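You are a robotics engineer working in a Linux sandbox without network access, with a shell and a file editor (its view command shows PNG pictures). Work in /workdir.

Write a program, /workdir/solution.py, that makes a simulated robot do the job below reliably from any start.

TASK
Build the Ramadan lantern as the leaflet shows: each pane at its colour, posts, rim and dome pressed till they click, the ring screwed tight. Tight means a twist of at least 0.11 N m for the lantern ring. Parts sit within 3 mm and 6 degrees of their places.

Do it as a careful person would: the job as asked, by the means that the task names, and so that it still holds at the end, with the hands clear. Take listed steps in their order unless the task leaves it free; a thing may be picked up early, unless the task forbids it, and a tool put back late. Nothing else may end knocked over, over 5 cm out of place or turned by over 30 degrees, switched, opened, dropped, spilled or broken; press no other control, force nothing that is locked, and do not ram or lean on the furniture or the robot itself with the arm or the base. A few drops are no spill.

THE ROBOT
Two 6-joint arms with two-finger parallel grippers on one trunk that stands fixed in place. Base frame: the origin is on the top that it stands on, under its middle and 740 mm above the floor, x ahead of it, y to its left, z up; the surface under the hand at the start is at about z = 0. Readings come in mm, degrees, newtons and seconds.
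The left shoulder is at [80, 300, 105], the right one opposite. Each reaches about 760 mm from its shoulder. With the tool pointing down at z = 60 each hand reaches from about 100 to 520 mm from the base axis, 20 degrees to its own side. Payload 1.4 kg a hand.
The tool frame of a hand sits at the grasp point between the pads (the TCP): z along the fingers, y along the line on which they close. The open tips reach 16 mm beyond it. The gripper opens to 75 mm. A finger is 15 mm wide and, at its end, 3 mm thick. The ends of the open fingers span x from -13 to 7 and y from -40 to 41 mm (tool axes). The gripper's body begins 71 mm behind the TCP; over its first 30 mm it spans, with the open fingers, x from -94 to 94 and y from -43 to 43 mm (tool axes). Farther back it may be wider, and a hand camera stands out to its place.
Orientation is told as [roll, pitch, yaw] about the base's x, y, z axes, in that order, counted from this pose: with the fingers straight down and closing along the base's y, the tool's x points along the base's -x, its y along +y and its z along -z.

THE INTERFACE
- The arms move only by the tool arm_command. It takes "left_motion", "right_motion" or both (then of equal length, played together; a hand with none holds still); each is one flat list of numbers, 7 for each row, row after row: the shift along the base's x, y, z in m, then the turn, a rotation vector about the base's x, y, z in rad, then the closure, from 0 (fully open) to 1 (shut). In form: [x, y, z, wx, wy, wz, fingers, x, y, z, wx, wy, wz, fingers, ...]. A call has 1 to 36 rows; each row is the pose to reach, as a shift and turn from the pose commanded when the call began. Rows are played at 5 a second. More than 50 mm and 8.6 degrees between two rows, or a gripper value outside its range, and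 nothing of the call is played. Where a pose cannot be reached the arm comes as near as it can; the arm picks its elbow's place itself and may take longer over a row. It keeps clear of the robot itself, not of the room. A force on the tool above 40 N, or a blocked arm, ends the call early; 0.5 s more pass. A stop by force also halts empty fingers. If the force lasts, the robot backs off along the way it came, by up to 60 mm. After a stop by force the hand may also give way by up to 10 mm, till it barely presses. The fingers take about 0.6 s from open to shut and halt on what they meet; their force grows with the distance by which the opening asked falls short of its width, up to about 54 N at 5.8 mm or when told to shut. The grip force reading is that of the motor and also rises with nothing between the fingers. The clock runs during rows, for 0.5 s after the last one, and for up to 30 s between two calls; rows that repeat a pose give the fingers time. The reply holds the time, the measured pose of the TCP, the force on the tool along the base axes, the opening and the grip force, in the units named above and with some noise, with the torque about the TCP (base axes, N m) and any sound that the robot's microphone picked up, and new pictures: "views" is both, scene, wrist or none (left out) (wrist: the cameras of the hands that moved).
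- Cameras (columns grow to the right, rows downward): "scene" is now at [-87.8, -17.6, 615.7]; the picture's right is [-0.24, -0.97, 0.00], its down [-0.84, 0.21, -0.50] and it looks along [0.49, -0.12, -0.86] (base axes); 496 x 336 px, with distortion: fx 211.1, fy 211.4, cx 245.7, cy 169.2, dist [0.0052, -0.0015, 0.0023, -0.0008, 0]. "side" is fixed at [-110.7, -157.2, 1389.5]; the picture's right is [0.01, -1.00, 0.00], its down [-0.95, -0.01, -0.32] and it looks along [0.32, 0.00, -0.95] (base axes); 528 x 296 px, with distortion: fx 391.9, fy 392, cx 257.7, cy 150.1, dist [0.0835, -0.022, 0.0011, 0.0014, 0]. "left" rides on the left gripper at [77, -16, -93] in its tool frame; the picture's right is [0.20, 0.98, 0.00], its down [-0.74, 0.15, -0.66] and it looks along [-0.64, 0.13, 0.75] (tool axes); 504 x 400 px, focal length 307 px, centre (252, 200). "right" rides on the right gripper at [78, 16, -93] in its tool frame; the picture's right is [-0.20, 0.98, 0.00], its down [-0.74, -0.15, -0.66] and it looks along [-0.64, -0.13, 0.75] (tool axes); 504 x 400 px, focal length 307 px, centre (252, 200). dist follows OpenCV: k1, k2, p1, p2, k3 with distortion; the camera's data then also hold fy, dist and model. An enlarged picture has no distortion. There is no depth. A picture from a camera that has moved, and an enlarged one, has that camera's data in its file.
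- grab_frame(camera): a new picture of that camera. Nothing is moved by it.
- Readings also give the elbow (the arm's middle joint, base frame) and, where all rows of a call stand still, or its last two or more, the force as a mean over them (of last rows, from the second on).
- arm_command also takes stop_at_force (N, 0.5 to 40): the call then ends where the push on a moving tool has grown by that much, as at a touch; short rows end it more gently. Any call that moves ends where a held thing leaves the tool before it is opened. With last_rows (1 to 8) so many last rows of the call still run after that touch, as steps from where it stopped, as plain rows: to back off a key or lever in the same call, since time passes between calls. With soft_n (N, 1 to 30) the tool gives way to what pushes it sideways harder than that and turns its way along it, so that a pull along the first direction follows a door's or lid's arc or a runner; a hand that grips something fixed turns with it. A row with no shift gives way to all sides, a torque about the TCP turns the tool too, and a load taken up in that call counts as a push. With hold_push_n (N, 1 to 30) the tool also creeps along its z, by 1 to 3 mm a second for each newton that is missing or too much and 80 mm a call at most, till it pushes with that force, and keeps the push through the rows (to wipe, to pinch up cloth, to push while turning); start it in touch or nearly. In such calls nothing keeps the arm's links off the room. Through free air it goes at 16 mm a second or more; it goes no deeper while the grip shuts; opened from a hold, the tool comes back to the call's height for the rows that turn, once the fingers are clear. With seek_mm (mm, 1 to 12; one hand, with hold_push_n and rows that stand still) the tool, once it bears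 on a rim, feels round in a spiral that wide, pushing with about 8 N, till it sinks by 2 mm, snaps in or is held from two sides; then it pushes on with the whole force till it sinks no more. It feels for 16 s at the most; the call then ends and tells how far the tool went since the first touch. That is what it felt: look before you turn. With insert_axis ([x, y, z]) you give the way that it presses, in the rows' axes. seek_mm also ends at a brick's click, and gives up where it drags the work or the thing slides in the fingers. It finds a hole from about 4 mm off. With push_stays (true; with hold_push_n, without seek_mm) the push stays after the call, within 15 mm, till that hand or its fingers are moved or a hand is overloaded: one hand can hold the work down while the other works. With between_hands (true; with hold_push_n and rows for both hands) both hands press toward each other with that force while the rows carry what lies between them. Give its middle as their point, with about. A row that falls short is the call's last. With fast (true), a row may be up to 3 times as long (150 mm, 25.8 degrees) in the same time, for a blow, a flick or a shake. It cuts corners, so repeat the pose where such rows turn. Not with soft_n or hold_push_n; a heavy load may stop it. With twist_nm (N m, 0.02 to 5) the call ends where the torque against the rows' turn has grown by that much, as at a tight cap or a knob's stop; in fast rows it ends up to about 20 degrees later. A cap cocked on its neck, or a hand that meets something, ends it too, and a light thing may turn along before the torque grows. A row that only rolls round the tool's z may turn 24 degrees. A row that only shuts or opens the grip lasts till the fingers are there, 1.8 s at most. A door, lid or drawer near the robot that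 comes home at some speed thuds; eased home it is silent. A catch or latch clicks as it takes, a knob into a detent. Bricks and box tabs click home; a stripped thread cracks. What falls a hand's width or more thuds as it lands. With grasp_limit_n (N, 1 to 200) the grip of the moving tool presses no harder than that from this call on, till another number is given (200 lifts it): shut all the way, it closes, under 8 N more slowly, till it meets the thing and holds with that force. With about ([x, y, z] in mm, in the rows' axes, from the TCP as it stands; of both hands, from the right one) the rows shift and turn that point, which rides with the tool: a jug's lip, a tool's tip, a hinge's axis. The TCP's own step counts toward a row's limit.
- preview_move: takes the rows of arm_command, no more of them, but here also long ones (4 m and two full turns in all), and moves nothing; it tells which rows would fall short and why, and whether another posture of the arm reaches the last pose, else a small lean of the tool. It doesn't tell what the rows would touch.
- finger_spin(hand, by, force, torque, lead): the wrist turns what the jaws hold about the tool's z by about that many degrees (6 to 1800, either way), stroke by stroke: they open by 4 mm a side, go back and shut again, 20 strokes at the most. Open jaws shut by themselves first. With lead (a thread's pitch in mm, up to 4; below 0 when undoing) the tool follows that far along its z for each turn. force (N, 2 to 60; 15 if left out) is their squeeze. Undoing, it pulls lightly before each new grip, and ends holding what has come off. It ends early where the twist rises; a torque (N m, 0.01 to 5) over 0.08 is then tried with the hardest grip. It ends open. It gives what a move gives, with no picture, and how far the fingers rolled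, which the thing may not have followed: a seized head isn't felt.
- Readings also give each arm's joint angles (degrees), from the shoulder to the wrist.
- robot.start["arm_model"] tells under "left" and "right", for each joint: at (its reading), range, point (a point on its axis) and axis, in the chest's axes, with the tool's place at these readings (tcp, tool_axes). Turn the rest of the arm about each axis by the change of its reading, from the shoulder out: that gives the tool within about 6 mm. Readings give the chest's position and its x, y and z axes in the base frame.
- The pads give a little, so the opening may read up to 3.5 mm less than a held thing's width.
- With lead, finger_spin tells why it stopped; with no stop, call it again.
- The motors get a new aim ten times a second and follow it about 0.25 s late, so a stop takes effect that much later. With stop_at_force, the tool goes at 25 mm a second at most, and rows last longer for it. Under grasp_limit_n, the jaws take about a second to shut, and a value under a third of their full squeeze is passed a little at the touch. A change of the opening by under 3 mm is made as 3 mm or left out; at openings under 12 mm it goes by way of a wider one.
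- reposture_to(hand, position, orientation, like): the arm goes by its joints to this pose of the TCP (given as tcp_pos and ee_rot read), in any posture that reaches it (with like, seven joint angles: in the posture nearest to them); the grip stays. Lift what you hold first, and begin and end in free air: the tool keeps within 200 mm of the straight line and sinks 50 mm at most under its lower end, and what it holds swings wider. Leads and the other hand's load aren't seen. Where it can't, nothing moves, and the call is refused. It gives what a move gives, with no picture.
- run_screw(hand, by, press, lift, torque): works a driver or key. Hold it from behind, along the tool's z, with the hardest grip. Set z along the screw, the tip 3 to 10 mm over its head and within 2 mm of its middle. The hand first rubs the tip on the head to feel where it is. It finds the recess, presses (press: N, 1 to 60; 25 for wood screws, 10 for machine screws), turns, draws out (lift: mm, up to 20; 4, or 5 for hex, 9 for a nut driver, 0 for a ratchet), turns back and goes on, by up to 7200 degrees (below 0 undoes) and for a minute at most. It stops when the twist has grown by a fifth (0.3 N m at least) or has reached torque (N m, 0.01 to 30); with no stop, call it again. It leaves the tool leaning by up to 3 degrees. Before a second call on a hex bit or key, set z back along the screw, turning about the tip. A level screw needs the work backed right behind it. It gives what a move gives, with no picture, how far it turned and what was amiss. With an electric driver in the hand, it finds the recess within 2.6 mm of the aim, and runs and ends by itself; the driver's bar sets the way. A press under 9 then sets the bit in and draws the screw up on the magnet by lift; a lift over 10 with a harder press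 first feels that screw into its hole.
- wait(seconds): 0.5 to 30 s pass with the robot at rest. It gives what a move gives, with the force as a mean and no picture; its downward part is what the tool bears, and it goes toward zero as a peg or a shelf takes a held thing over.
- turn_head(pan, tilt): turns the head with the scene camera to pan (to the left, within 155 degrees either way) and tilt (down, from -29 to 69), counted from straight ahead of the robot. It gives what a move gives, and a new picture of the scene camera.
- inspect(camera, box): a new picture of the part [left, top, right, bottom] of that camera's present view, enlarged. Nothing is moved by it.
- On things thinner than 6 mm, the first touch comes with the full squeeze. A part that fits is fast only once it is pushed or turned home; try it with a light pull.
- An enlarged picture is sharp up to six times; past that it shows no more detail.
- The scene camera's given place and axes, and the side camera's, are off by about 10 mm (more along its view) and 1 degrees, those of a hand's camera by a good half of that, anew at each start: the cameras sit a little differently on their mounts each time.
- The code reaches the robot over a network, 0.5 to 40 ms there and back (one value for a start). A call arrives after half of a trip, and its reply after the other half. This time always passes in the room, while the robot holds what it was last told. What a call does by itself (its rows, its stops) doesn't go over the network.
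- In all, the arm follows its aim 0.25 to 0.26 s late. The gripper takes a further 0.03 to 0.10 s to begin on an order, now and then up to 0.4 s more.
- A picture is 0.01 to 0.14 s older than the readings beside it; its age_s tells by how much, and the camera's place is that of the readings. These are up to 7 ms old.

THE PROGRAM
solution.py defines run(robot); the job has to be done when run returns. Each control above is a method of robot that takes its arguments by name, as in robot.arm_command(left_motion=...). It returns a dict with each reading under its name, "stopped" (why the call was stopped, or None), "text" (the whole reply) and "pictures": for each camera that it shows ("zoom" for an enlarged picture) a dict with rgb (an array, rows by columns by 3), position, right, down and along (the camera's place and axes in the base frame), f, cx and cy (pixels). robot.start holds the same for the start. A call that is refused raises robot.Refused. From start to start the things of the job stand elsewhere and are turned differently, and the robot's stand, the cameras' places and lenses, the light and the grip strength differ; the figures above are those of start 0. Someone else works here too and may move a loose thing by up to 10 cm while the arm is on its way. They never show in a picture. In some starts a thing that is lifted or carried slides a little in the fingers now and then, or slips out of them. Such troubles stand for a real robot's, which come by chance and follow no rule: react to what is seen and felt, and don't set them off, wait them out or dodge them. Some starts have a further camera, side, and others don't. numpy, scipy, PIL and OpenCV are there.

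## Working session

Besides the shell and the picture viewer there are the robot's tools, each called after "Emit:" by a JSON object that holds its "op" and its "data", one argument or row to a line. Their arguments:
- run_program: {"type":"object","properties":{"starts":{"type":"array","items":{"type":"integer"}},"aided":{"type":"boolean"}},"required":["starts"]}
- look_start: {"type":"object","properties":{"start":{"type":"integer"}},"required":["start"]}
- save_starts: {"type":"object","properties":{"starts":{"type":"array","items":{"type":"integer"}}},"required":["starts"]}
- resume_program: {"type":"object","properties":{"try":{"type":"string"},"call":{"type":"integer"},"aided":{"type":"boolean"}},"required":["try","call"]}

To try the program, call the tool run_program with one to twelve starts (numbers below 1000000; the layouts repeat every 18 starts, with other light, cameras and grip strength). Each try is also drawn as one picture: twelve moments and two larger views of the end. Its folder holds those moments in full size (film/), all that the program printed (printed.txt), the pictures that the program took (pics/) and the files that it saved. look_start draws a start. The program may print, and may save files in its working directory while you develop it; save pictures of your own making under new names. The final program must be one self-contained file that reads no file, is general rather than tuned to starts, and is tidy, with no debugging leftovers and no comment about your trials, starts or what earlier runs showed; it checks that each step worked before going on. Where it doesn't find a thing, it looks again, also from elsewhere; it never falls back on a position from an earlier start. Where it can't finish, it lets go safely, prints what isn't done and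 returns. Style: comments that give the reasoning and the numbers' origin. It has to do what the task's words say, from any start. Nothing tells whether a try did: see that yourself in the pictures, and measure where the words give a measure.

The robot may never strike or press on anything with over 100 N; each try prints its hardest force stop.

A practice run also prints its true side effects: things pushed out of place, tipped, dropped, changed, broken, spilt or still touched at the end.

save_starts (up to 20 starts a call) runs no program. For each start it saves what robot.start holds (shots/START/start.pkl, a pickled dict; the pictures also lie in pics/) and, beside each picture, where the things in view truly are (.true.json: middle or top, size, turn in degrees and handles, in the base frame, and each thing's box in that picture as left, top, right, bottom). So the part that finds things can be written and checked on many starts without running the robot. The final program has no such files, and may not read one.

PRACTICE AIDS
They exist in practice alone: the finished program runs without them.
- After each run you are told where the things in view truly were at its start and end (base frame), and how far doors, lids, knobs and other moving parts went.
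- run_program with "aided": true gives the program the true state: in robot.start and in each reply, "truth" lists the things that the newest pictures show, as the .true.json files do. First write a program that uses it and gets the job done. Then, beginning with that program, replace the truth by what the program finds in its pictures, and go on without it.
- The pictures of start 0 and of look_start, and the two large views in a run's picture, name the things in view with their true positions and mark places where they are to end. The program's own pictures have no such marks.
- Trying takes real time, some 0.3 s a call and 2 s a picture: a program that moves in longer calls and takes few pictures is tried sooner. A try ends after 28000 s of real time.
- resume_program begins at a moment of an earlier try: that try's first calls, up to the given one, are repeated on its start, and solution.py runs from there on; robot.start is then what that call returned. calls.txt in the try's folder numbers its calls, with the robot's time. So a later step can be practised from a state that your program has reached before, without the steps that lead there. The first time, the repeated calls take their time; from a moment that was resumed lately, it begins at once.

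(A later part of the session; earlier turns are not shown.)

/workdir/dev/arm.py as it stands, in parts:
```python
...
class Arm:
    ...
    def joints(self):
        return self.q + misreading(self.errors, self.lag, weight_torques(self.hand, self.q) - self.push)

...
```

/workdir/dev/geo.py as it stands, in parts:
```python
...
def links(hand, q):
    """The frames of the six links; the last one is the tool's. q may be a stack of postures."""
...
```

View /workdir/runs/060_start1075/film/11_659s.png

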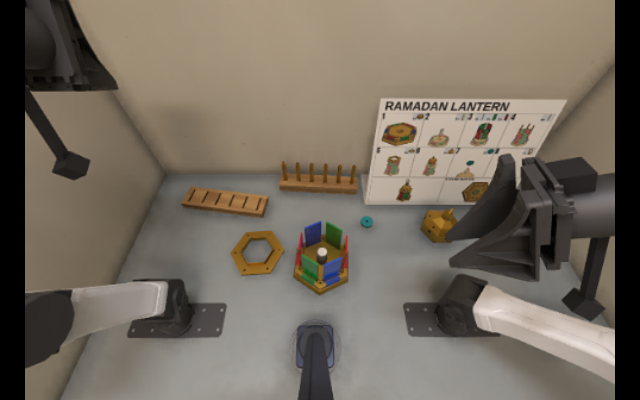

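```bash
cd /workdir && grep -E " (watch|route|TEXT) " runs/060_start1075/log.txt | tail -14 | cut -c1-200; awk '{k=$9" "$10" "$11" "$12" "$13" "$14; if(k!=p) print $1, k; p=k}' runs/060_start1075/joints.txt | awk '{a=int($2/3)" "int($3/3)" "int($4/3); if(a!=p) print; p=a}' | tail; cat dev/cell.py dev/body.py; ls runs/060_start1075/s*.pkl
```

```text
c277 route 11.00 100 21 4 
c279   TEXT ['right hand out of reach, approached as far as the arm can: row 7 (row 7: joint 4 at its end (1 is at the shoulder); short by 7.0 mm and 1.0 degrees)'] 
c279 watch 0 12 [0.36 -0.07 -0.93] 1.13 0.83 
c302 route 22.00 100 4 4 
c310 route 22.00 100 1 3 
c311 watch 0 72 [0.48 -0 -0.88] 1.31 1.00 
c330 route 22.00 100 4 4 
c337 route 22.00 100 6 3 
c338 watch 0 52 [0.37 0.01 -0.93] 1.21 0.83 
c361 route 22.00 100 5 4 
c368 route 22.00 100 3 3 
c369 watch 0 99 [0.43 0.04 -0.9] 0.92 0.75 
c395 route 22.00 100 2 3 
c406 route 22.00 100 1 3 
337 -34.7 94.4 163.2 -41.7 -160.0 3.1
338 -34.8 96.0 166.9 -34.9 -168.2 3.1
341 -34.8 96.8 168.6 -30.7 -172.3 3.1
348 -34.7 94.7 163.8 -40.8 -161.3 3.1
351 -35.0 98.6 172.4 -13.5 174.7 3.1
362 -34.8 97.7 170.5 -24.4 182.3 22.1
366 -34.9 98.2 171.7 -18.9 178.3 22.1
367 -34.8 97.7 170.5 -24.4 182.3 3.1
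368 -34.9 98.2 171.7 -18.9 178.3 3.1
406 -34.7 97.6 170.7 -24.3 182.2 9.9
# ---------------------------------------------------------------- the robot as a whole, and its calibration

MAST = [Piece(None, lathe([(45, 0), (45, 25)], 8), rough=True), Piece(None, block((-22, 22), (-22, 22), (0, 700)), rough=True)]


class Cell:
    """The robot, what it knows of the room, and the pictures by which it has measured its own errors."""

    def __init__(self, robot):
        self.robot, self.things = robot, [Thing('mast', MAST, shifted(-10), 5.0)]
        self.arms = {hand: Arm(self, hand) for hand in SIDE}
        self.left, self.right = self.arms.values()
        self.left.other, self.right.other = self.right, self.left
        self.lens = dict(robot.start['pictures'])
        self.base = Thing('base', base_model(['glass'] * 6), turns=6)
        self.things.append(self.base)
        self.walls, self.racks, self.parts, self.site = [], [], [], None     # the site is where the base is to stand
        self.fitting = None     # the part that is being built in
        self.clicks = 0         # how many parts are held by a click, going by the sounds
        self.floor = 100.0      # until the table has been searched, the hands stay above anything on it
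        self.head_error, self.sightings, self.marks = np.zeros(6), [], []
        self.pans = itertools.cycle((0, -12, 12))       # where the head looks at each attempt to survey the room

    def obstacles(self):
        return [t for t in self.things + self.walls if t.T is not None and t not in (self.left.held, self.right.held)]

    def nearest_arm(self, thing):
        return min(self.arms.values(), key=lambda arm: norm(thing.T[:3, 3] - arm.shoulder))

    def hand_with(self, thing):
        return next((arm for arm in self.arms.values() if arm.held is thing), None)

    def park(self):
        for arm in self.arms.values():
            arm.park()

    def parts_in(self, holder):
        return [t for t in self.things if t.holder is holder]

    def put(self, thing, T, sure=True):
        """Note where a thing is; what stands in it goes with it."""
        thing.T, thing.anchor = T, T if sure else thing.anchor
        for part in self.parts_in(thing):
            part.T = None if T is None else T @ part.seat

    def set_in(self, part, holder, seat):
        part.holder, part.seat, part.T = holder, seat, holder.T @ seat

    def whole(self, thing):
        """The model of a thing with all that stands in it."""
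        return thing.model + [q.placed(part.seat) for part in self.parts_in(thing) for q in part.model]

    def all_clicked(self):
        return self.clicks >= sum(part.clicks for part in self.parts)

    def call(self, control, **arguments):
        try:
            reply = getattr(self.robot, control)(**arguments)
        except self.robot.Refused as refusal:
            raise Trouble('%s was refused: %s' % (control, refusal))
        for arm in self.arms.values() if 'left_tcp_pos' in reply else ():
            arm.take(reply)
            if arm.held:
                arm.held.T = arm.T @ arm.grip
        heard = str(reply.get('heard'))
        self.clicks += heard.count('snap') - heard.count('pop')     # a pop is a click coming undone
        if self.fitting and self.fitting.clicks and ('snap' in heard or 'pop' in heard):
            self.fitting.clicked = heard.rfind('snap') > heard.rfind('pop')
        return reply

    def camera(self, name):
        if name == 'scene':
            return camera_pose(self.lens[name]) @ small(self.head_error)
        return self.arms[name].camera(self.arms[name].joints)

    def look(self, name, points=None, border=8.0, box=None, grey=None):
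        """A picture from this camera, enlarged (up to six times) so that it just shows the points."""
        lens = self.lens[name]
        size = np.array(lens['rgb'].shape[1::-1])
        if points is not None:
            d = apply(inv(self.camera(name)), points)
            depth = np.maximum(d[:, 2:], 30.0)
            low = np.clip((lens['f'] * (d[:, :2] - border) / depth).min(0) + (lens['cx'], lens['cy']), 0, size)
            high = np.clip((lens['f'] * (d[:, :2] + border) / depth).max(0) + (lens['cx'], lens['cy']), 0, size)
            half = size * np.clip(((high - low) / size).max(), 1 / 6, 1) / 2
            middle = np.clip((low + high) / 2, half, size - half)
            box = np.r_[middle - half, middle + half]
        box = [int(round(x)) for x in ((0, 0, *size) if box is None else box)]
        pic = self.call('inspect', camera=name, box=box)['pictures']['zoom']
        if name != 'scene':     # the camera's place has more digits than the tool's reading
            arm = self.arms[name]
            arm.q = ik(name, camera_pose(pic) @ inv(arm.mount))
            if arm.held:
                arm.held.T = arm.T @ arm.grip
        blockers = [b for a in self.arms.values()
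                    for b in arm_blockers(a.hand, a.joints, a.width)[-1 if a.hand == name else 0:]]
        view = View(pic, self.camera(name), blockers, grey)
        view.name = name
        view.readings = None if name == 'scene' else (arm.q, arm.lag, weight_torques(name, arm.q) - arm.push)
        return view

    def posed(self, name, readings, errors):
        """Where a camera was at these readings, if the robot has these errors."""
        if name == 'scene':
            return camera_pose(self.lens[name]) @ small(errors[name])
        q, lag, load = readings
        return self.arms[name].camera(q + misreading(errors[name], lag, load), errors[name])

    def sight(self, view, found, mark):
        """Keep a fitted pose for the calibration: that of a numbered flat thing, or (None) of the hand's own fingers."""
        floor = np.r_[[0.3] * 3, [0.001] * 3]
        weights = np.linalg.cholesky(np.linalg.inv(0.3 * found.cov + np.diag(floor ** 2))).T
        self.sightings.append((view.name, view.readings, inv(view.T) @ found.T, weights, mark))

    def calibrate(self):
        """Find the errors of both arms and the head, and the marks' places, that agree best with all sightings."""
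        def unpack(x):
            return {'left': x[:24], 'right': x[24:48], 'scene': x[48:54]}, x[54:].reshape(-1, 3)

        def misfit(x, sighting):
            errors, marks = unpack(x)
            name, readings, seen, weights, mark = sighting
            if mark is None:
                off = inv(self.arms[name].mount @ small(errors[name][18:]) @ seen)
            else:
                off = inv(self.posed(name, readings, errors) @ seen) @ shifted(*marks[mark][:2]) @ rz(marks[mark][2])
            return weights @ (sixes(off) * np.r_[1, 1, 1, np.radians([1, 1, 1])])

        x = np.r_[self.left.errors, self.right.errors, self.head_error, np.ravel(self.marks)]
        guess = np.r_[ERRORS, ERRORS, np.zeros(6), x[54:]]
        spread = np.r_[SPREAD, SPREAD, 8, 8, 15, 1, 1, 1, np.full(len(x) - 54, 1e3)]
        own = {'left': range(24), 'right': range(24, 48), 'scene': range(48, 54)}
        for _ in range(3):
            H, g = np.diag(spread ** -2.0), (guess - x) / spread ** 2
            for sighting in self.sightings:
                mark = sighting[-1]
                used = [*own[sighting[0]], *([] if mark is None else range(54 + 3 * mark, 57 + 3 * mark))]
                r = misfit(x, sighting)
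                J = np.array([misfit(x + 1e-3 * np.eye(len(x))[k], sighting) - r for k in used]).T / 1e-3
                trust = 1 / (1 + r @ r / 100) if len(self.sightings) > 8 else 1.0
                H[np.ix_(used, used)] += trust * J.T @ J
                g[used] -= trust * J.T @ r
            x = x + np.linalg.solve(H, g)
        errors, marks = unpack(x)
        self.left.errors, self.right.errors, self.head_error, self.marks = *errors.values(), list(marks)


def measure_fingers(cell, arm):
    """See where the open fingers are in the hand's own camera, which ties that camera to the fingertips."""
    view = cell.look(arm.hand, box=(126, 60, 378, 260))
    view.blockers = []
    model = hand_model(round(arm.width))
    found = fit([view], model, arm.T, 6, 0.5, search=16, reach=5)
    found = fit([view], model, found.T, 3, 0.5)
    if found.good(0.7):
        cell.sight(view, found, None)
    return found.good(0.7)


def sight_mark(cell, view, thing, guess, doubt):
    """Fit the newest mark's thing to a picture, and calibrate afresh with it. Tells whether it was seen."""
    blockers, fits = others(cell, thing), []
    # Until its arm is calibrated, a hand's camera may look more than 10 degrees past where it is read to look.
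    for swing in [(0, 0, 0), *circle(7, 0, 6), *circle(13, 0, 8)][:None if doubt > 30 else 1]:
        start = view.T @ small(np.r_[0, 0, 0, swing]) @ inv(view.T) @ guess
        rough = fit([view], thing.model, start, doubt, doubt / 7, doubt, blockers=blockers, reach=7)
        fits.append(fit([view], thing.model, rough.T, 10, 3, blockers=blockers))
        if fits[-1].good(0.8, 60):
            break
    found = max(fits, key=lambda body: body.share * body.count)
    if found.good(0.6, 60):
        cell.sight(view, found, len(cell.marks) - 1)
        cell.calibrate()
        cell.put(thing, shifted(*cell.marks[-1][:2]) @ rz(cell.marks[-1][2]))
    note('calib', view.name, thing.name, found.T, found.share, found.count, cell.marks[-1], view=view, items=[(thing.model, found.T)], blockers=blockers)
    return found.good(0.6, 60)


def calibrate_arm(cell, arm, thing, count):
    """Look at a thing from postures as unlike as possible, and learn the arm's errors as the views come in."""
    visited, seen, fresh, fingers = [arm.joints], 0, arm.slack > 0, False
    arm.closure = 0.0
    for _ in range(2 * count):
        choices = viewpoints(arm, apply(thing.T, thing.middle), (115 + thing.radius, 325 + thing.radius))
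        if seen >= count or not len(choices):
            break
        unlike = cdist(choices, visited).min(1)
        visited.append(choices[np.argmax(unlike) if seen else np.argmin(np.abs(unlike - 30))])
        with contextlib.suppress(Trouble):
            arm.travel(visited[-1])
            fingers = fingers or not fresh or measure_fingers(cell, arm)
            doubt = 45.0 if fresh and seen < 3 else 20.0
            seen += sight_mark(cell, cell.look(arm.hand, apply(thing.T, thing.points), doubt), thing, thing.T, doubt)
    if fresh and (seen < 3 or not fingers):
        raise Trouble('the %s hand cannot be calibrated' % arm.hand)
    arm.slack = 0.0


def calibrate(cell, thing, count):
    """Have all three cameras look at a thing that stands flat on the table, each hand's up to so many times."""
    cell.park()
    cell.marks.append(np.r_[thing.T[:2, 3], heading(thing.T[:, 0])])
    try:
        if sight_mark(cell, cell.look('scene', apply(thing.T, thing.points), 30), thing, thing.T, 20.0):
            for arm in cell.arms.values():
                calibrate_arm(cell, arm, thing, count)
        elif thing is cell.base:
            raise Trouble('the base is not where it was')
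    except Trouble:
        # The thing may have been moved between two views, which would spoil the sums.
        cell.marks.pop()
        cell.sightings = [s for s in cell.sightings if s[-1] != len(cell.marks)]
        raise
    note('calibrated', cell.head_error, cell.left.errors[:6], cell.right.errors[:6])
# ---------------------------------------------------------------- the robot's own shape
# Measured in its pictures, in tool axes. A finger is a right-angled plate: its straight edge faces the
# camera at x = 7, its end is 12 mm wide at z = 16, and its far edge slopes away at about 45 degrees.

TIP = 16.0
FULL_OPENING = 75.0
PARKED = np.array([0, -22, 62, 80, 0, 0.0])     # the hand high up, out of the other's way and of the head's sight of the table
CAMERA = {'left': np.array([77.0, -16.0, -93.0]), 'right': np.array([78.0, 16.0, -93.0])}


@functools.lru_cache(200)
def hand_model(opening):
    end = [(7, 0, TIP), (7, 2.8, TIP), (-4.6, 0, TIP), (-4.6, 2, TIP)]
    pad = [(7, 0, -7.7), (7, 6.85, -7.7), (-20.6, 0, -3), (-20.6, 2, -3)]
    neck = [(7, 2.4, -30), (7, 14, -30), (-46, 2.4, -30), (-46, 3, -30)]
    root = [(7, 3, -52), (7, 34, -52), (-92, 3, -42), (-92, 20, -52)]
    model = [Piece('dark', [(x, side * (y + opening / 2 + 0.1), z) for x, y, z in points], rough=rough)
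             for side in (1, -1) for points, rough in ((end + pad, False), (pad + neck, False), (neck + root, True))]
    return model + [Piece('dark', block((-95, 12), (-43, 43), (-85, -48)), rough=True)]


# The rest of the arm as boxes for the pictures, and as balls (x, y, z, radius) for keeping clear.
LINK_BOXES = [[Piece(None, block(*size), rough=True) for size in sizes] for sizes in (
    [((-40, 42), (-46, 46), (-105, 28))],
    [((-30, 30), (-42, 42), (-20, UPPER + 40))],
    [((-105, 40), (-58, 58), (-45, 90)), ((-100, -20), (-42, 42), (0, FORE + 40))],
    [((-82, 35), (-38, 38), (-30, 112))],
    [],
    [((-76, -12), (-32, 32), (-190, -85))])]
LINK_BALLS = [np.array(balls, float) for balls in (
    [(0, 0, -60, 58), (10, 0, 0, 60)],
    [(0, 0, z, 42) for z in (55, 110, 165, 215)],
    [(0, 0, 0, 58), (-55, 0, 35, 56)] + [(-60, 0, z, 42) for z in (95, 145, 195, 245)],
    [(-54, 0, 30, 37), (-58, 0, 76, 39), (-10, 0, 50, 38)])]
TRUNK_BALLS, ARM_BALLS = sum(map(len, LINK_BALLS[:2])), sum(map(len, LINK_BALLS))
ELBOW_BALLS = TRUNK_BALLS + 3


@functools.lru_cache(200)
def hand_balls(hand, opening):
    """The hand as balls, the camera first."""
    balls = []
    for z, thick, far in ((14.5, 3, -6), (10, 3.8, -10), (4.5, 4.8, -15), (-2, 6, -21), (-10, 8, -28),
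                          (-20, 11, -37), (-31, 15, -52), (-44, 24, -92)):
        r = thick / 2
        balls += [(x, side * (opening / 2 + r), z, r) for x in np.linspace(7 - r, far + r, 5) for side in (1, -1)]
    balls += [(x, y, -68, 17) for x in (-78, -54, -30, -5) for y in (-26, 0, 26)]
    balls += [(x, y, -55, 5) for x in (-90, -66, -42, -18, 7) for y in (-38, 38)]
    balls += [(x, y, -55, 5) for x in (-90, 7) for y in (-19, 0, 19)]
    balls += [(x, side * (opening / 2 + 16), -62, 12) for x in (-80, -42, -5) for side in (1, -1)]
    balls += [(-44, 0, z, 32) for z in (-105, -135, -165)]
    y = CAMERA[hand][1]
    return np.array([(85, y, -102, 24), (55, y, -107, 13), (30, y / 2, -110, 13), (5, y / 4, -112, 13)] + balls)


def arm_blockers(hand, q, opening):
    frames = links(hand, q)
    return list(zip(LINK_BOXES, frames)) + [(hand_model(round(opening)), frames[5])]


def arm_balls(hand, q, opening, load=None):
    """Centres (postures x balls x 3) and radii of the arm, the hand and, last, what it holds."""
    frames = links(hand, np.atleast_2d(q))
    tool = hand_balls(hand, round(opening))
    sets = LINK_BALLS + [tool if load is None else np.vstack([tool, load])]
    centres = [b[:, :3] @ np.swapaxes(T[:, :3, :3], 1, 2) + T[:, None, :3, 3]
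               for b, T in zip(sets, frames[:4] + frames[5:])]
    return np.concatenate(centres, 1), np.concatenate([b[:, 3] for b in sets])


runs/060_start1075/s0002_base.pkl
runs/060_start1075/s0083_base.pkl
runs/060_start1075/s0104_base.pkl
runs/060_start1075/s0110_candle.pkl
runs/060_start1075/s0159_candle.pkl
runs/060_start1075/s0203_red_pane.pkl
runs/060_start1075/s0238_green_pane.pkl
runs/060_start1075/s0264_blue_pane.pkl
runs/060_start1075/s0297_blue_pane.pkl
runs/060_start1075/s0325_green_pane.pkl
runs/060_start1075/s0356_red_pane.pkl
runs/060_start1075/s0387_post.pkl
runs/060_start1075/s0392_post_rack.pkl
runs/060_start1075/s0407_end.pkl
```

```bash
cd /workdir && cat tmp/batch.sh; ls tmp/batch tmp/sol_b* simruns | head -20; pgrep -fa sim.py; cat dev/dbg.py | head -70 | cut -c1-220
```

```text
#!/bin/bash
# batch.sh first last : random layouts in the mini-sim
export OMP_NUM_THREADS=1 OPENBLAS_NUM_THREADS=1; cp /workdir/solution.py /workdir/tmp/sol_b$1.py; export SOL=/workdir/tmp/sol_b$1.py
python3 - $1 $2 <<'P' | xargs -P 2 -L 1 sh -c 'nice -n 19 timeout 2400 python3 /workdir/dev/sim.py "$@" > /workdir/tmp/batch/$2.txt 2>&1; echo "ARGS $@" >> /workdir/tmp/batch/$2.txt; rm -f /workdir/simruns/$1_$2/m0*.pkl' x
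import sys,random
for s in range(int(sys.argv[1]),int(sys.argv[2])+1):
    r=random.Random(s); o=['rand=1']
    if r.random()<.4: o.append('slide=0.2')
    if r.random()<.4: o.append('drop='+r.choice(['candle','red_pane','post','post','rim','dome','crown','ring']))
    if r.random()<.4: o.append('move='+r.choice(['candle','rim','dome','crown','ring','base']))
    print(r.choice([0,1,2,3,4,7,8,9,10,15,17]),s,*o)
P
simruns:
0_1
0_101
0_2
0_3
10_1
10_3
10_6
10_7
13_3
13_5
15_1
15_3
17_1
17_3
17_5
17_7
17_8
1_3
1_5
# ---- dev only
import pickle, time, traceback, os, warnings; warnings.simplefilter("ignore")
np.set_printoptions(precision=2, suppress=True, linewidth=200)
DBG = dict(n=0, t0=time.time(), truth={}, time=0, calls=0, draw=True, stop=None, go_on=True)
def show(T): return np.r_[T[:3, 3], Rot.from_matrix(T[:3, :3]).as_euler('xyz', degrees=True)]
def fmt(a):
    if isinstance(a, tuple): a = np.array(a, float)
    if isinstance(a, np.ndarray): return ' '.join(str((show(a) if a.shape == (4, 4) else a).round(1 if a.size and np.abs(a).max() > 2 else 2)).split()).replace('[ ', '[').replace(' ]', ']').replace('. ', ' ')
    return '%.2f' % a if isinstance(a, float) else str(a)
def where(e): return ' < '.join('%s:%d' % (f.name, f.lineno) for f in traceback.extract_tb(e.__traceback__)[:0:-1][:7])
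def drawn(v, items, blockers=()):
    im = np.clip(v.rgb[:, :, ::-1] * 1.25, 0, 255).astype(np.uint8).copy()
    for model, T, *bl in items:
        P, n, c = outline(v, model, T, bl[0] if bl else blockers)
        if not len(P): continue
        uv = v.project(apply(T, P)); off, cl = find_edges(v, uv, n, c, 3); kk = v.f / max(60, np.median(v.depth(apply(T, P))))
        for p, o, k in zip(uv, off, cl):
            cv2.circle(im, tuple(np.round(p * 8).astype(int)), 6, (0, 255, 0) if k > 0.17 and abs(o) < max(1.2, .4 * kk) else (255, 0, 255), -1, cv2.LINE_AA, 3)
    return im
def note(*a, view=None, items=(), blockers=()):
    tag = ''
    if view is not None and DBG['draw']:
        DBG['n'] += 1; tag = '#%d@%d' % (DBG['n'], view.call)
        cv2.imwrite('v%03d.jpg' % DBG['n'], drawn(view, items, blockers), [cv2.IMWRITE_JPEG_QUALITY, 85])
    with open('log.txt', 'a') as f: print('c%d' % DBG['calls'], *map(fmt, a), tag, file=f)
_call = Cell.call
def _logged(self, control, **k):
    DBG['calls'] += 1
    t = time.time(); r = _call(self, control, **k); DBG[control] = DBG.get(control, 0) + time.time() - t; DBG['last'] = r if 'left_contact_force' in r else DBG.get('last'); DBG['time'] = r.get('time', DBG['time'])
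    if r.get('truth'):
        with open('truth.txt', 'a') as f: print(DBG['calls'], [(t['name'], t.get('centre'), t.get('yaw'), t.get('size')) for t in (r['truth']['things'] if isinstance(r['truth'], dict) else r['truth'])], file=f)
    if control == 'arm_command':
        with open('joints.txt', 'a') as f: print(DBG['calls'], *np.r_[self.left.joints, self.right.joints, self.left.width, self.right.width].round(1), file=f)
    extra = [l for l in r['text'].split('\n') if l and not l.startswith(('time', 'left_', 'right_', 'chest', 'head', 'right j', 'left j', 'stops so', 'hardest press'))]
    if control == 'arm_command' and (extra or r['stopped']) or r.get('heard'): note('  TEXT', extra)
    return r
Cell.call = _logged
_look = Cell.look
def _looked(self, *a, **k):
    v = _look(self, *a, **k); v.call = DBG['calls']; return v
Cell.look = _looked
def save_state(cell, name, kind='s'):
    plain = lambda o, keys: {k: getattr(o, k) for k in keys if hasattr(o, k)}
    ix = lambda t: cell.things.index(t) if t else None
    st = dict(calls=DBG['calls'], cell=dict(plain(cell, ('floor', 'head_error', 'marks', 'site', 'clicks') + ('sightings',) * (kind == 's')), lens={k: {**{a: b for a, b in v.items() if a != 'rgb'}, 'rgb': np.zeros(v['rgb
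              arms={h: dict(plain(a, ('errors', 'slack', 'lag', 'side', 'sag', 'free_sag', 'closure', 'grip', 'push', 'aim', 'mount', 'q', 'width', 'held_width', 'balked', 'planned')), held=ix(a.held), across=bool(a.held
              things=[dict(plain(t, ('name', 'T', 'slack', 'seat', 'place', 'home', 'anchor', 'clicked')), holder=ix(t.holder), colours=[q.colour for q in t.model]) for t in cell.things],
              walls=[(w.name, w.points, w.T, w.slack) for w in cell.walls])
    pickle.dump(st, open(kind + '%04d_%s.pkl' % (DBG['calls'], name.replace(' ', '_')), 'wb'))
def load_state(cell, path):
    st = pickle.load(open(path, 'rb')); DBG['calls'] = st['calls']; cell.__dict__.update(st['cell'])
    cell.walls = [Thing(n, [Piece(None, P)], T, s) for n, P, T, s in st['walls']]
    for t, d in zip(cell.things, st['things']):
        colours = d.pop('colours'); t.__dict__.update(d); t.holder = None if d['holder'] is None else cell.things[d['holder']]
        if 'anchor' not in d: t.anchor = t.T
        cell.clicks = st['cell'].get('clicks', sum(bool(d.get('clicked')) for d in st['things'][:-4]))
        if t is cell.base: t.model = base_model(colours[2::2])
        elif t.name.endswith('pane'): t.model = pane_model(colours[0])
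        elif t.name == 'crown': t.model = crown_model(t.holder is None and not any(a['held'] == cell.things.index(t) for a in st['arms'].values()))
    for h, a in cell.arms.items():
        a.__dict__.update(st['arms'][h]); a.held = None if a.held is None else cell.things[a.held]; a.manner = a.held and (a.held.across if getattr(a, 'across', 0) else getattr(a.held, 'hold', 0))
class Enough(BaseException): pass
_measure = measure
def measure(arm, part, search=0.0):
    save_state(arm.cell, '%s_%d_%d' % (arm.hand, arm.cell.things.index(part), search), 'm'); return _measure(arm, part, search)
_persist = persist
def persist(cell, thing, step, tries=8):
    top = not DBG.get('depth'); DBG['depth'] = DBG.get('depth', 0) + 1
    def guarded(cell, thing):
        save_state(cell, thing.name)ls: cannot access 'tmp/sol_b*': No such file or directory
```

```bash
cd /workdir && which setsid nohup nice xargs; awk '$1>=240 && $1<=312 {k=$8" "$9" "$10" "$11" "$12" "$13; if(k!=p) print $1, k; p=k}' runs/060_start1075/joints.txt | head -30; grep -E "^c(24[0-9]|27[0-9]) " runs/060_start1075/log.txt | grep -E "watch|TEXT|route" | cut -c1-250; sed -n '/^# -.*kinem/,$p' dev/geo.py; grep -n "def ik" -A45 dev/geo.py | head -90
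```

```text
/bin/nohup
/bin/nice
/bin/xargs
244 -0.2 -22.7 61.7 80.3 -0.3 -0.2
246 -0.1 -22.7 61.7 80.3 -0.3 -0.2
250 -0.1 -22.7 61.7 80.4 -0.3 -0.2
254 0.0 -22.8 61.8 80.2 -0.5 -0.3
257 0.1 -22.8 61.8 80.3 -0.5 -0.3
259 -0.1 -22.8 61.7 80.3 -0.4 -0.3
270 -0.2 -22.8 61.7 80.3 -0.2 -0.2
277 -0.1 -22.8 61.6 80.4 -0.4 -0.3
278 -116.2 -14.4 78.2 198.1 -15.6 166.8
279 45.4 -51.5 95.2 80.6 31.2 3.2
282 28.6 -49.5 93.1 89.0 44.7 16.9
289 39.7 -51.1 94.7 83.5 36.2 7.8
293 60.3 -52.7 96.4 78.0 19.3 -5.1
295 173.6 -37.6 87.3 135.6 -56.2 -113.1
305 -16.1 -37.2 87.6 137.8 61.6 86.0
308 -16.1 -37.2 87.5 137.8 61.6 86.0
311 -77.3 -35.0 98.3 171.8 22.5 152.6
c243 route 22.00 100 4 4 
c276 route 22.00 100 34 4 
c277 watch 7 12 [0.32 0.81 -0.49] 0.75 1.00 
c277 route 11.00 100 21 4 
c279   TEXT ['right hand out of reach, approached as far as the arm can: row 7 (row 7: joint 4 at its end (1 is at the shoulder); short by 7.0 mm and 1.0 degrees)'] 
c279 watch 0 12 [0.36 -0.07 -0.93] 1.13 0.83 
# ---------------------------------------------------------------- the arms' kinematics
# Lengths and ranges are those of robot.start["arm_model"]. The angles are counted so that both arms
# share one chain: turn, shoulder, elbow, wrist pitch, wrist lean (0 in mid range) and roll.

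SIDE = {'left': 1.0, 'right': -1.0}
LIMITS = np.array([[-148, 148], [-88, 118], [20, 175], [-88, 88], [-88, 88], [-118, 118.0]])
DOWN = ry(180.0)
WRIST = np.array([-44.0, 0.0, -166.3])
UPPER, FORE, FORE_RISE, DROP = 264.0, 245.0, 60.0, 74.0


def links(hand, q):
    """The frames of the six links; the last one is the tool's. q may be a stack of postures."""
    q = np.asarray(q, float)
    a = shifted(60, 300 * SIDE[hand], 105) @ rz(q[..., 0])
    b = a @ shifted(20) @ ry(q[..., 1])
    c = b @ shifted(z=UPPER) @ ry(q[..., 2])
    d = c @ shifted(-FORE_RISE, 0, FORE) @ ry(q[..., 3])
    e = d @ shifted(z=DROP) @ DOWN @ rx(q[..., 4])
    return a, b, c, d, e, e @ rz(q[..., 5]) @ DOWN @ shifted(*-WRIST)


def fk(hand, q):
    return links(hand, q)[5]


def ik(hand, T):
    """Joint angles for a tool pose or a stack of them; out of reach the elbow comes out beyond its range."""
    w = T[..., :3, 3] + T[..., :3, :3] @ WRIST - [60, 300 * SIDE[hand], 105]
    q1 = np.degrees(np.arctan2(w[..., 1], w[..., 0]))
    M = rz(-q1) @ T @ DOWN
    pitch = np.arctan2(M[..., 0, 2], M[..., 2, 2])
    r = np.hypot(w[..., 0], w[..., 1]) - 20 + DROP * np.sin(pitch)
    h = w[..., 2] + DROP * np.cos(pitch)
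    fore = math.hypot(FORE, FORE_RISE)
    bend = np.arccos(np.clip((r * r + h * h - UPPER ** 2 - fore ** 2) / (2 * UPPER * fore), -1, 1))
    q2 = np.arctan2(r, h) - np.arctan2(fore * np.sin(bend), UPPER + fore * np.cos(bend))
    q3 = bend + math.atan2(FORE_RISE, FORE)
    rest = [q2, q3, math.pi + pitch - q2 - q3, np.arcsin(np.clip(-M[..., 1, 2], -1, 1)),
            np.arctan2(M[..., 1, 0], M[..., 1, 1])]
    return np.stack([q1] + [np.degrees(a) for a in rest], -1)


def margin(q):
    return np.minimum(q - LIMITS[:, 0], LIMITS[:, 1] - q).min(-1)


def jacobian(hand, q):
    """Shift of the TCP (mm) and turn of the tool (rad) for one radian of each joint."""
    frames = links(hand, q)
    tcp = frames[5][:3, 3]
    axes = [frames[0][:3, 2]] + [f[:3, 1] for f in frames[1:4]] + [frames[4][:3, 0], frames[4][:3, 2]]
    points = [f[:3, 3] for f in frames[:5]] + [frames[4][:3, 3]]
    return np.array([np.r_[np.cross(a, tcp - p), a] for a, p in zip(axes, points)]).T


135:def ik(hand, T):
136-    """Joint angles for a tool pose or a stack of them; out of reach the elbow comes out beyond its range."""
137-    w = T[..., :3, 3] + T[..., :3, :3] @ WRIST - [60, 300 * SIDE[hand], 105]
138-    q1 = np.degrees(np.arctan2(w[..., 1], w[..., 0]))
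139-    M = rz(-q1) @ T @ DOWN
140-    pitch = np.arctan2(M[..., 0, 2], M[..., 2, 2])
141-    r = np.hypot(w[..., 0], w[..., 1]) - 20 + DROP * np.sin(pitch)
142-    h = w[..., 2] + DROP * np.cos(pitch)
143-    fore = math.hypot(FORE, FORE_RISE)
144-    bend = np.arccos(np.clip((r * r + h * h - UPPER ** 2 - fore ** 2) / (2 * UPPER * fore), -1, 1))
145-    q2 = np.arctan2(r, h) - np.arctan2(fore * np.sin(bend), UPPER + fore * np.cos(bend))
146-    q3 = bend + math.atan2(FORE_RISE, FORE)
147-    rest = [q2, q3, math.pi + pitch - q2 - q3, np.arcsin(np.clip(-M[..., 1, 2], -1, 1)),
148-            np.arctan2(M[..., 1, 0], M[..., 1, 1])]
149-    return np.stack([q1] + [np.degrees(a) for a in rest], -1)
150-
151-
152-def margin(q):
153-    return np.minimum(q - LIMITS[:, 0], LIMITS[:, 1] - q).min(-1)
154-
155-
156-def jacobian(hand, q):
157-    """Shift of the TCP (mm) and turn of the tool (rad) for one radian of each joint."""
158-    frames = links(hand, q)
159-    tcp = frames[5][:3, 3]
160-    axes = [frames[0][:3, 2]] + [f[:3, 1] for f in frames[1:4]] + [frames[4][:3, 0], frames[4][:3, 2]]
161-    points = [f[:3, 3] for f in frames[:5]] + [frames[4][:3, 3]]
162-    return np.array([np.r_[np.cross(a, tcp - p), a] for a, p in zip(axes, points)]).T
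163-
164-which: no setsid in (/usr/local/sbin:/usr/local/bin:/usr/sbin:/usr/bin:/sbin:/bin)
```

```bash
cd /workdir && cat > tmp/rad.py <<'E'
import glob,numpy as np,sys
exec(open('/workdir/dev/geo.py').read())
R=[]
for d in sorted(glob.glob('runs/05[379]_start*')+glob.glob('runs/060_start*')):
    J=np.loadtxt(d+'/joints.txt')
    for h,q in(('left',J[:,1:7]),('right',J[:,7:13])):
        f=links(h,q); r=np.sum((f[4]-f[0])[:,:3,3]*f[0][:,:3,0],1); z=f[5][:,2,3]
        k=np.argmin(r); R.append((r[k],d[5:],h,int(J[k,0]),q[k],z[k], r[z<80].min(initial=999)))
R.sort(key=lambda x:x[0])
for x in R[:16]: print('%.0f'%x[0],*x[1:5],'z %.0f'%x[5])
print(np.percentile([x[0] for x in R],[5,25,50,75]), sorted(round(x[6]) for x in R)[:10])
E
python3 tmp/rad.py
```

```text
-1 060_start1075 right 293 [ 60.3 -52.7  96.4  78.   19.3  -5.1] z 326
41 053_start1038 right 295 [ 55.8 -64.1 134.   68.3  17.4  -3.8] z 159
41 053_start1041 right 299 [ 55.5 -64.9 135.2  67.2  17.   -4.6] z 155
46 060_start1074 right 334 [ 55.4 -63.5 134.8  67.2  17.7  -4.3] z 156
48 057_start1056 right 309 [ 56.8 -63.  134.5  66.3  16.8  -4.5] z 158
50 059_start1050 right 38 [ 49.2 -55.9 126.6  78.8 -10.4 -44.5] z 165
52 057_start1050 right 38 [ 49.4 -55.4 126.5  78.6 -10.6 -44.9] z 165
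60 053_start1045 right 342 [ 57.9 -60.8 134.9  61.8  13.5  -9.1] z 160
60 053_start1028 right 35 [ 50.7 -53.9 126.6  76.7  -9.  -41.2] z 165
62 060_start1072 right 205 [ 54.7 -60.  134.6  62.5  12.7 -10. ] z 159
63 057_start1046 right 36 [ 49.5 -53.2 126.   76.5  -8.2 -40.4] z 167
63 057_start1058 right 692 [ 46.5 -55.6 123.5  62.7  16.5  23.1] z 216
63 059_start1069 right 346 [ 50.2 -54.4 127.2  72.9  19.4   7.4] z 172
64 060_start1082 right 35 [ 51.1 -53.  126.1  76.2  -8.9 -41.3] z 167
65 059_start1064 right 35 [ 52.5 -52.9 126.2  76.1  -9.6 -42.8] z 167
67 057_start1054 right 191 [ 53.3 -58.6 134.5  62.2  13.3  -8.9] z 157
[49.70836441 84.2021056  87.21525089 88.64044827] [115, 116, 117, 117, 118, 118, 119, 119, 119, 119]
```

```bash
cd /workdir && for s in 1076 1077 1079 1074 1072; do echo "== $s"; grep -B4 "TROUBLE" runs/060_start$s/log.txt | grep -v "^--" | grep -E "TROUBLE|grasp|hover|closed|lifted|drag|watch|peck|rub|LEFT|stroke|   end|pulled|turned|on stud" | cut -c1-270; done
```

```text
== 1076
c184 TROUBLE base the base is not at its site set_base:2202 < guarded:2707 
c724 at grasp [2.7 0.6 -0.5 0.1 0.6 0.] 
c725 closed 3.00 60.30 
c725 TROUBLE post the right arm cannot follow a straight line there line:1030 < grab:1669 < fetch:2216 < set_post:2255 < set_part:2586 < guarded:2707 
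c756 grasp post right [-3 0 107.6 180 25 180.] [43 42.2 51.1 62 0.7 1.8] 
c758 TROUBLE post the right arm cannot follow a straight line there line:1030 < take:1616 < grab:1668 < fetch:2216 < set_post:2255 < set_part:2586 < guarded:2707 
== 1077
c505 at grasp [1.1 2.3 0.4 -0.3 0.3 -0.1] 
c506 closed 3.10 56.30 
c507 TROUBLE post the right arm fell short: stopped in row 7 (right hand): the held thing left the tool; the commanded pose is now the measured one follow:988 < line:1031 < grab:1669 < fetch:2216 < set_post:2255 < set_part:2586 < guarded:2707 
c838 pulled 0.33 [-0.3 -0.5 6 2.3 -1.8 -26.] [0.1 -3.1 -6.8] 
c840 TROUBLE ring the left arm cannot follow a straight line there line:1030 < let_go:1720 < leave:1944 < set_ring:2388 < set_part:2586 < guarded:2707 
== 1079
c632 TROUBLE post the left arm fell short: stopped in row 3 (left hand): the arm was blocked (forearm on something outside); the commanded pose is now the measured one follow:988 < line:1031 < settle:1038 < hover:1848 < pecks:1870 < <genexpr>:2257 < set_post:2257 
== 1074
c512 TROUBLE post the post is not seen in the hand see_held:1830 < hover:1846 < pecks:1870 < <genexpr>:2257 < set_post:2257 < set_part:2586 < guarded:2707 
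== 1072
c764 LEFT dome [2.1 3.5 -0.9 2.6 -1.8 -0.1] 0.28 130 
c764 TROUBLE dome the dome is not seen in its place confirm:1939 < leave:1944 < set_dome:2334 < set_part:2586 < guarded:2707 
c828 at grasp [-0.16 -0.38 -1.46 -0.26 -0.31 -0.14] 
c829 closed 21.00 49.80 
c830 TROUBLE ring the right arm fell short: stopped in row 9 (right hand): the held thing left the tool; the commanded pose is now the measured one follow:988 < line:1031 < grab:1669 < fetch:2216 < set_ring:2356 < set_part:2586 < guarded:2707 
c877 TROUBLE ring the right arm fell short: stopped in row 3 (right hand): the held thing left the tool; the commanded pose is now the measured one follow:988 < line:1031 < settle:1038 < hover:1848 < set_ring:2365 < set_part:2586 < guarded:2707 
```

```bash
cd /workdir && awk '{n=substr($1,2)+0} n>=712 && n<=775' runs/060_start1076/log.txt | grep -vE "^c[0-9]+ +#|far |lantern |held |see scene" | cut -c1-210 | head -50
```

```text
c716 grasp post right [-1.5 0 107.5 180 20 180.] [39.5 41.1 52 67.4 1.7 5.2] 
c718 see right post [432.3 9.5 2.5 0.6 1.5 45.] [2.6 0.8 -0 0.7 1.2 0.] 0.99 103 #331@718
c720 see right post [433.2 10.4 3.4 0.5 1.8 45.] [1.14 0.03 0.92 -0.09 0.27 -0.01] 0.99 108 #332@720
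c724 at grasp [2.7 0.6 -0.5 0.1 0.6 0.] 
c725 closed 3.00 60.30 
c725 TROUBLE post the right arm cannot follow a straight line there line:1030 < grab:1669 < fetch:2216 < set_post:2255 < set_part:2586 < guarded:2707 
c725 ===== set_part post 1 1077.20 
c731 route 22.00 100 28 5 
c733 watch 1 5 [-0.13 -0.98 -0.15] 1.06 1.00 
c742 hover 2.01 [0.31 -0.13 1.42 0.03 -0.03 0.04] 
c743 peck [0 0.] 6.25 [-1.6 -0.3 -4.8 0 0.1 0.1] [-0.4 0.9 0.1] 
c744 press 4 False [-2.3 -0 0 0.1 0.1 0.1] [0.6 2.1 5.5] 3.00 
c745   TEXT ['heard: snap'] 
c745 press 12 True [3.6 2.1 -0.2 0.2 -1 0.3] [0.6 2.4 11.] 3.00 
c751 LEFT post [2.1 -0.1 0 -0 -1.4 -2.6] 0.93 115 
c751 ===== set_part post 0 1107.40 
c756 grasp post right [-3 0 107.6 180 25 180.] [43 42.2 51.1 62 0.7 1.8] 
c758 see right post [441.4 54.5 3.2 0.9 3.5 45.] [12.6 -2 1 1 3.2 0.] 0.97 114 #352@758
c758 TROUBLE post the right arm cannot follow a straight line there line:1030 < take:1616 < grab:1668 < fetch:2216 < set_post:2255 < set_part:2586 < guarded:2707 
c758 ===== set_part post 1 1112.70 
c761 see left post rack [442.7 -41.5 0.4 -0.1 -0.1 -2.5] [11.7 11.4 2.7 0.2 -0.2 -2.5] 0.98 277 #353@761
c763 see left post [450.1 56 2.8 -0.1 -0.1 -2.5] [3.2 -2.3 -2.5 -0 -0 0.] 0.99 77 #354@763
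c768 grasp post left [-1.5 0 107.5 180 20 180.] [-32.5 34 63.6 63 5.1 14.2] 
c768 route 22.00 100 1 3 
c770 see left post [448.2 57.6 1.3 0.4 -0.6 -17.5] [-2.4 1 -1.5 0.5 -0.5 -0.] 0.96 97 #360@770
c772 see left post [447 57.5 -0.9 0.8 -1 -17.5] [-1.1 -0.5 -2.2 0.4 -0.4 -0.] 1.00 104 #361@772
```

```bash
cd /workdir && awk '{n=substr($1,2)+0} n>=605 && n<=665' runs/060_start1079/log.txt | grep -vE "^c[0-9]+ +#|far |lantern |held |see scene" | cut -c1-210 | head -50; awk '$1>=618 && $1<=645' runs/060_start1079/joints.txt; grep " wall " runs/060_start1079/log.txt | grep -v "\[" | tail -3; ls runs/060_start1079/m06[23]*
```

```text
c605 hover 1.70 [-0.2 -0.12 -0.13 0.05 0.08 0.15] 
c606 peck [0 0.] 1.29 [-0.24 0.55 -1.83 0.06 -0.52 -0.16] [0 -0.4 4.2] 
c607 rub 1.60 1.79 [2.4 1.6 -1.8 0 -1 0.3] [0.3 -0.7 3.3] 
c608 press 4 False [6.1 1.6 7.5 0.1 -2.8 0.5] [-0.2 0 8.2] 2.90 
c611 press 12 False [4.8 1.6 8 0.1 -2.3 0.7] [0.4 0.1 16.5] 2.90 
c615 rub 3.20 2.70 [-1.2 0.6 -4.1 -0.1 -0.1 -0.1] [0.7 -1.1 2.] 
c616 press 4 False [2.9 0.9 4.9 -0 -1.7 0.] [0.2 -1.4 8.1] 2.90 
c617 press 12 False [8.8 0.2 5.7 -0 -3.7 0.2] [-1.2 -0.4 13.6] 3.10 
c621 watch 27 137 [0.7 0.55 -0.45] 1.23 0.50 
c627   TEXT ['the left forearm leant on something, up to 23 N'] 
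c628   TEXT ['the left forearm leant on something, up to 25 N'] 
c628 hover 3.27 [0.4 -0.2 -4.2 0.1 0.9 -0.2] 
c632   TEXT ['the left forearm leant on something, up to 44 N', 'stopped in row 3 (left hand): the arm was blocked (forearm on something outside); the commanded pose is now the measured one'] 
c632 TROUBLE post the left arm fell short: stopped in row 3 (left hand): the arm was blocked (forearm on something outside); the commanded pose is now the measured one follow:988 < line:1031 < settle:1038 < hov
c632 ===== set_part post 1 913.70 
c633   TEXT ['the left forearm leant on something, up to 8 N'] 
c633 route 22.00 100 4 3 
c634   TEXT ['the left forearm leant on something, up to 5 N'] 
c641 see left post [268.1 316.9 0.1 -1.7 2.4 3.] [-9.4 8 -0.5 -1.2 -0.2 -0.1] 0.48 46 #291@641
c654 candidate post 0.62 1.00 56 
c660 see left post [266 317.1 3.9 -119.7 89.9 -105.1] [1.6 2 0.3 3 0.1 -0.1] 0.98 98 #299@660
c660 grasp post left [-11.3 0 33.2 -0 90 0.] [7.5 8 121.9 50.2 -0.1 7.1] 
c662 see left post [265.3 315.6 3.7 -37.2 89.9 -22.2] [0.24 -1.26 -1.05 -0.4 -0.16 0.] 0.86 101 #300@662
c664 see left post [264.6 315.5 4.7 -15.9 89.7 -1.5] [-1.06 0.15 -0.74 0.62 -0.2 -0.01] 0.73 115 #301@664
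620 -57.5 -23.8 120.9 47.7 0.0 0.7 -0.4 -23.0 62.0 79.9 -0.4 -0.4 3.1 11.9
621 -57.6 -23.5 121.3 48.3 0.3 1.1 -0.4 -23.0 62.0 79.9 -0.4 -0.4 3.1 11.9
622 -57.6 -23.5 121.4 48.5 0.3 1.1 95.7 -31.6 128.4 47.1 -26.9 -55.7 3.1 11.9
623 -57.1 -24.7 121.2 48.3 -0.5 0.3 95.6 -31.6 128.5 47.2 -26.9 -55.7 3.1 11.9
627 -57.3 -25.2 123.2 46.8 -0.4 0.4 95.6 -31.6 128.5 47.2 -26.9 -55.7 3.1 11.9
628 -57.2 -25.2 123.2 46.9 -0.4 0.1 95.6 -31.6 128.5 47.2 -26.9 -55.7 3.1 11.9
632 -57.4 -25.2 123.9 44.9 -0.1 0.5 95.6 -31.6 128.6 47.2 -26.9 -55.6 3.1 11.9
633 -56.9 -24.9 118.8 50.4 -0.3 0.2 95.6 -31.6 128.6 47.2 -26.9 -55.6 3.1 11.9
634 -33.1 -20.5 111.9 45.4 -4.6 -2.6 95.6 -31.6 128.6 47.2 -26.9 -55.6 3.1 11.9
635 3.0 -37.3 130.9 49.4 0.1 0.7 95.6 -31.6 128.6 47.2 -26.9 -55.6 3.1 11.9
636 3.2 -35.9 135.9 45.6 -0.7 -0.0 95.6 -31.6 128.6 47.2 -26.9 -55.6 3.1 11.9
637 2.3 -37.7 138.3 43.3 0.2 1.0 95.6 -31.6 128.6 47.2 -26.9 -55.6 3.1 11.9
638 2.3 -37.8 138.5 42.9 0.2 0.9 95.6 -31.6 128.6 47.2 -26.9 -55.6 16.9 11.9
639 1.8 -39.8 131.5 50.8 0.6 1.5 95.6 -31.6 128.6 47.2 -26.9 -55.6 16.9 11.9
640 1.3 -31.7 132.0 54.5 -0.0 -7.1 95.6 -31.6 128.6 47.2 -26.9 -55.6 16.9 11.9
644 -0.8 -21.1 60.9 80.3 0.1 0.7 95.6 -31.6 128.6 47.2 -26.9 -55.6 16.9 11.9
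645 -0.8 -21.2 61.0 80.2 0.0 0.7 0.1 -20.9 61.3 81.1 -0.1 0.0 16.9 11.9
c95 wall 1.00 548.00 42.00 
c95 wall 91.00 426.00 63.32 
c95 wall -89.00 706.00 15.34 
runs/060_start1079/m0623_left_14_0.pkl
runs/060_start1079/m0628_left_14_0.pkl
```

```bash
cd /workdir && grep -H -i "leant\|blocked" runs/0[456]*_start*/log.txt | grep TEXT | cut -c6-190; grep -h TEXT runs/05[379]_start*/log.txt runs/060*/log.txt | sed 's/^c[0-9]* *//; s/[0-9.]\+/N/g' | cut -c1-140 | sort | uniq -c | sort -rn | head -20; cat tmp/h.py | head -30
```

```text
043_start1014/log.txt:c35   TEXT ['the right forearm leant on something, up to 52 N', 'stopped in row 15 (right hand): the arm was blocked (forearm on something outside); the commanded 
043_start1014/log.txt:c36   TEXT ['the right forearm leant on something, up to 13 N'] 
043_start1017/log.txt:c709   TEXT ['the left forearm leant on something, up to 40 N'] 
043_start1017/log.txt:c713   TEXT ['the left forearm leant on something, up to 40 N'] 
048_start1013/log.txt:c936   TEXT ['stopped in row 8 (right hand): the arm was blocked; the commanded pose is now the measured one'] 
057_start1054/log.txt:c752   TEXT ['heard: snap', 'stopped in row 4 (right hand): the arm was blocked; the commanded pose is now the measured one'] 
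060_start1079/log.txt:c627   TEXT ['the left forearm leant on something, up to 23 N'] 
060_start1079/log.txt:c628   TEXT ['the left forearm leant on something, up to 25 N'] 
060_start1079/log.txt:c632   TEXT ['the left forearm leant on something, up to 44 N', 'stopped in row 3 (left hand): the arm was blocked (forearm on something outside); the commanded po
060_start1079/log.txt:c633   TEXT ['the left forearm leant on something, up to 8 N'] 
060_start1079/log.txt:c634   TEXT ['the left forearm leant on something, up to 5 N'] 
    361 TEXT ['heard: snap'] 
     41 TEXT ['stopped in row N (right hand): the torque grew by the amount asked; the commanded pose is now the measured one'] 
     16 TEXT ['stopped in row N (right hand): the held thing left the tool; the commanded pose is now the measured one'] 
     10 TEXT ['stopped in row N (left hand): the torque grew by the amount asked; the commanded pose is now the measured one'] 
      4 TEXT ['the left forearm leant on something, up to N N'] 
      3 TEXT ['stopped in row N (left hand): the held thing left the tool; the commanded pose is now the measured one'] 
      1 TEXT ['the left forearm leant on something, up to N N', 'stopped in row N (left hand): the arm was blocked (forearm on something outside); t
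      1 TEXT ['stopped in row N (right hand): the force on the tool passed its limit at N N (the readings are from after the stop); the commanded po
      1 TEXT ['stopped in row N (left hand): the force on the tool passed its limit at N N (the readings are from after the stop); the commanded pos
      1 TEXT ['right hand out of reach, approached as far as the arm can: row N (row N: joint N at its end (N is at the shoulder); short by N mm and
      1 TEXT ['heard: snap', 'stopped in row N (right hand): the arm was blocked; the commanded pose is now the measured one'] 
      1 TEXT ['heard: pop', 'stopped in row N (right hand): the torque grew by the amount asked; the commanded pose is now the measured one'] 
      1 TEXT ["right hand out of reach, approached as far as the arm can: row N (row N: the arm can't take that pose from this posture; short by N m
import sys,glob,os
src=open('/workdir/solution.py').read()
exec(src); DBG['draw']=False
def note(*a,**k): pass
def state(run,pat,k=0):
    cell=Cell(type('R',(),{'start':pickle.load(open('/workdir/shots/0/start.pkl','rb'))})); furnish(cell)
    f=sorted(glob.glob('/workdir/runs/%s/%s.pkl'%(run,pat))); load_state(cell,f[k]); return cell
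def whyl(arm,q,opening=None,ignore=()):
    out={}
    for t in arm.cell.obstacles():
        if t not in ignore: out[t.name]=min(out.get(t.name,99),clearance(arm,q,opening,[o for o in arm.cell.obstacles() if o is not t],loaded=False,alone=True)[0])
    out['self/floor']=clearance(arm,q,opening,arm.cell.obstacles(),loaded=False,alone=True)[0]
    return [(k,round(float(v),1)) for k,v in sorted(out.items(),key=lambda kv:kv[1])[:3]]
import json
def loadpic(f):
    d=json.load(open(f[:-4]+'.json')); d['rgb']=cv2.imread(f)[:,:,::-1].copy(); return d
@functools.lru_cache(None)
def picmap(run):
    calls=[int(l.split()[0]) for l in open(f'/workdir/runs/{run}/calls.txt') if l.split()[3:4]==['inspect']]
    fs=sorted(glob.glob(f'/workdir/runs/{run}/pics/*_zoom.png'),key=lambda f:int(os.path.basename(f).split('_')[0]))
    return dict(zip(calls,fs))
```

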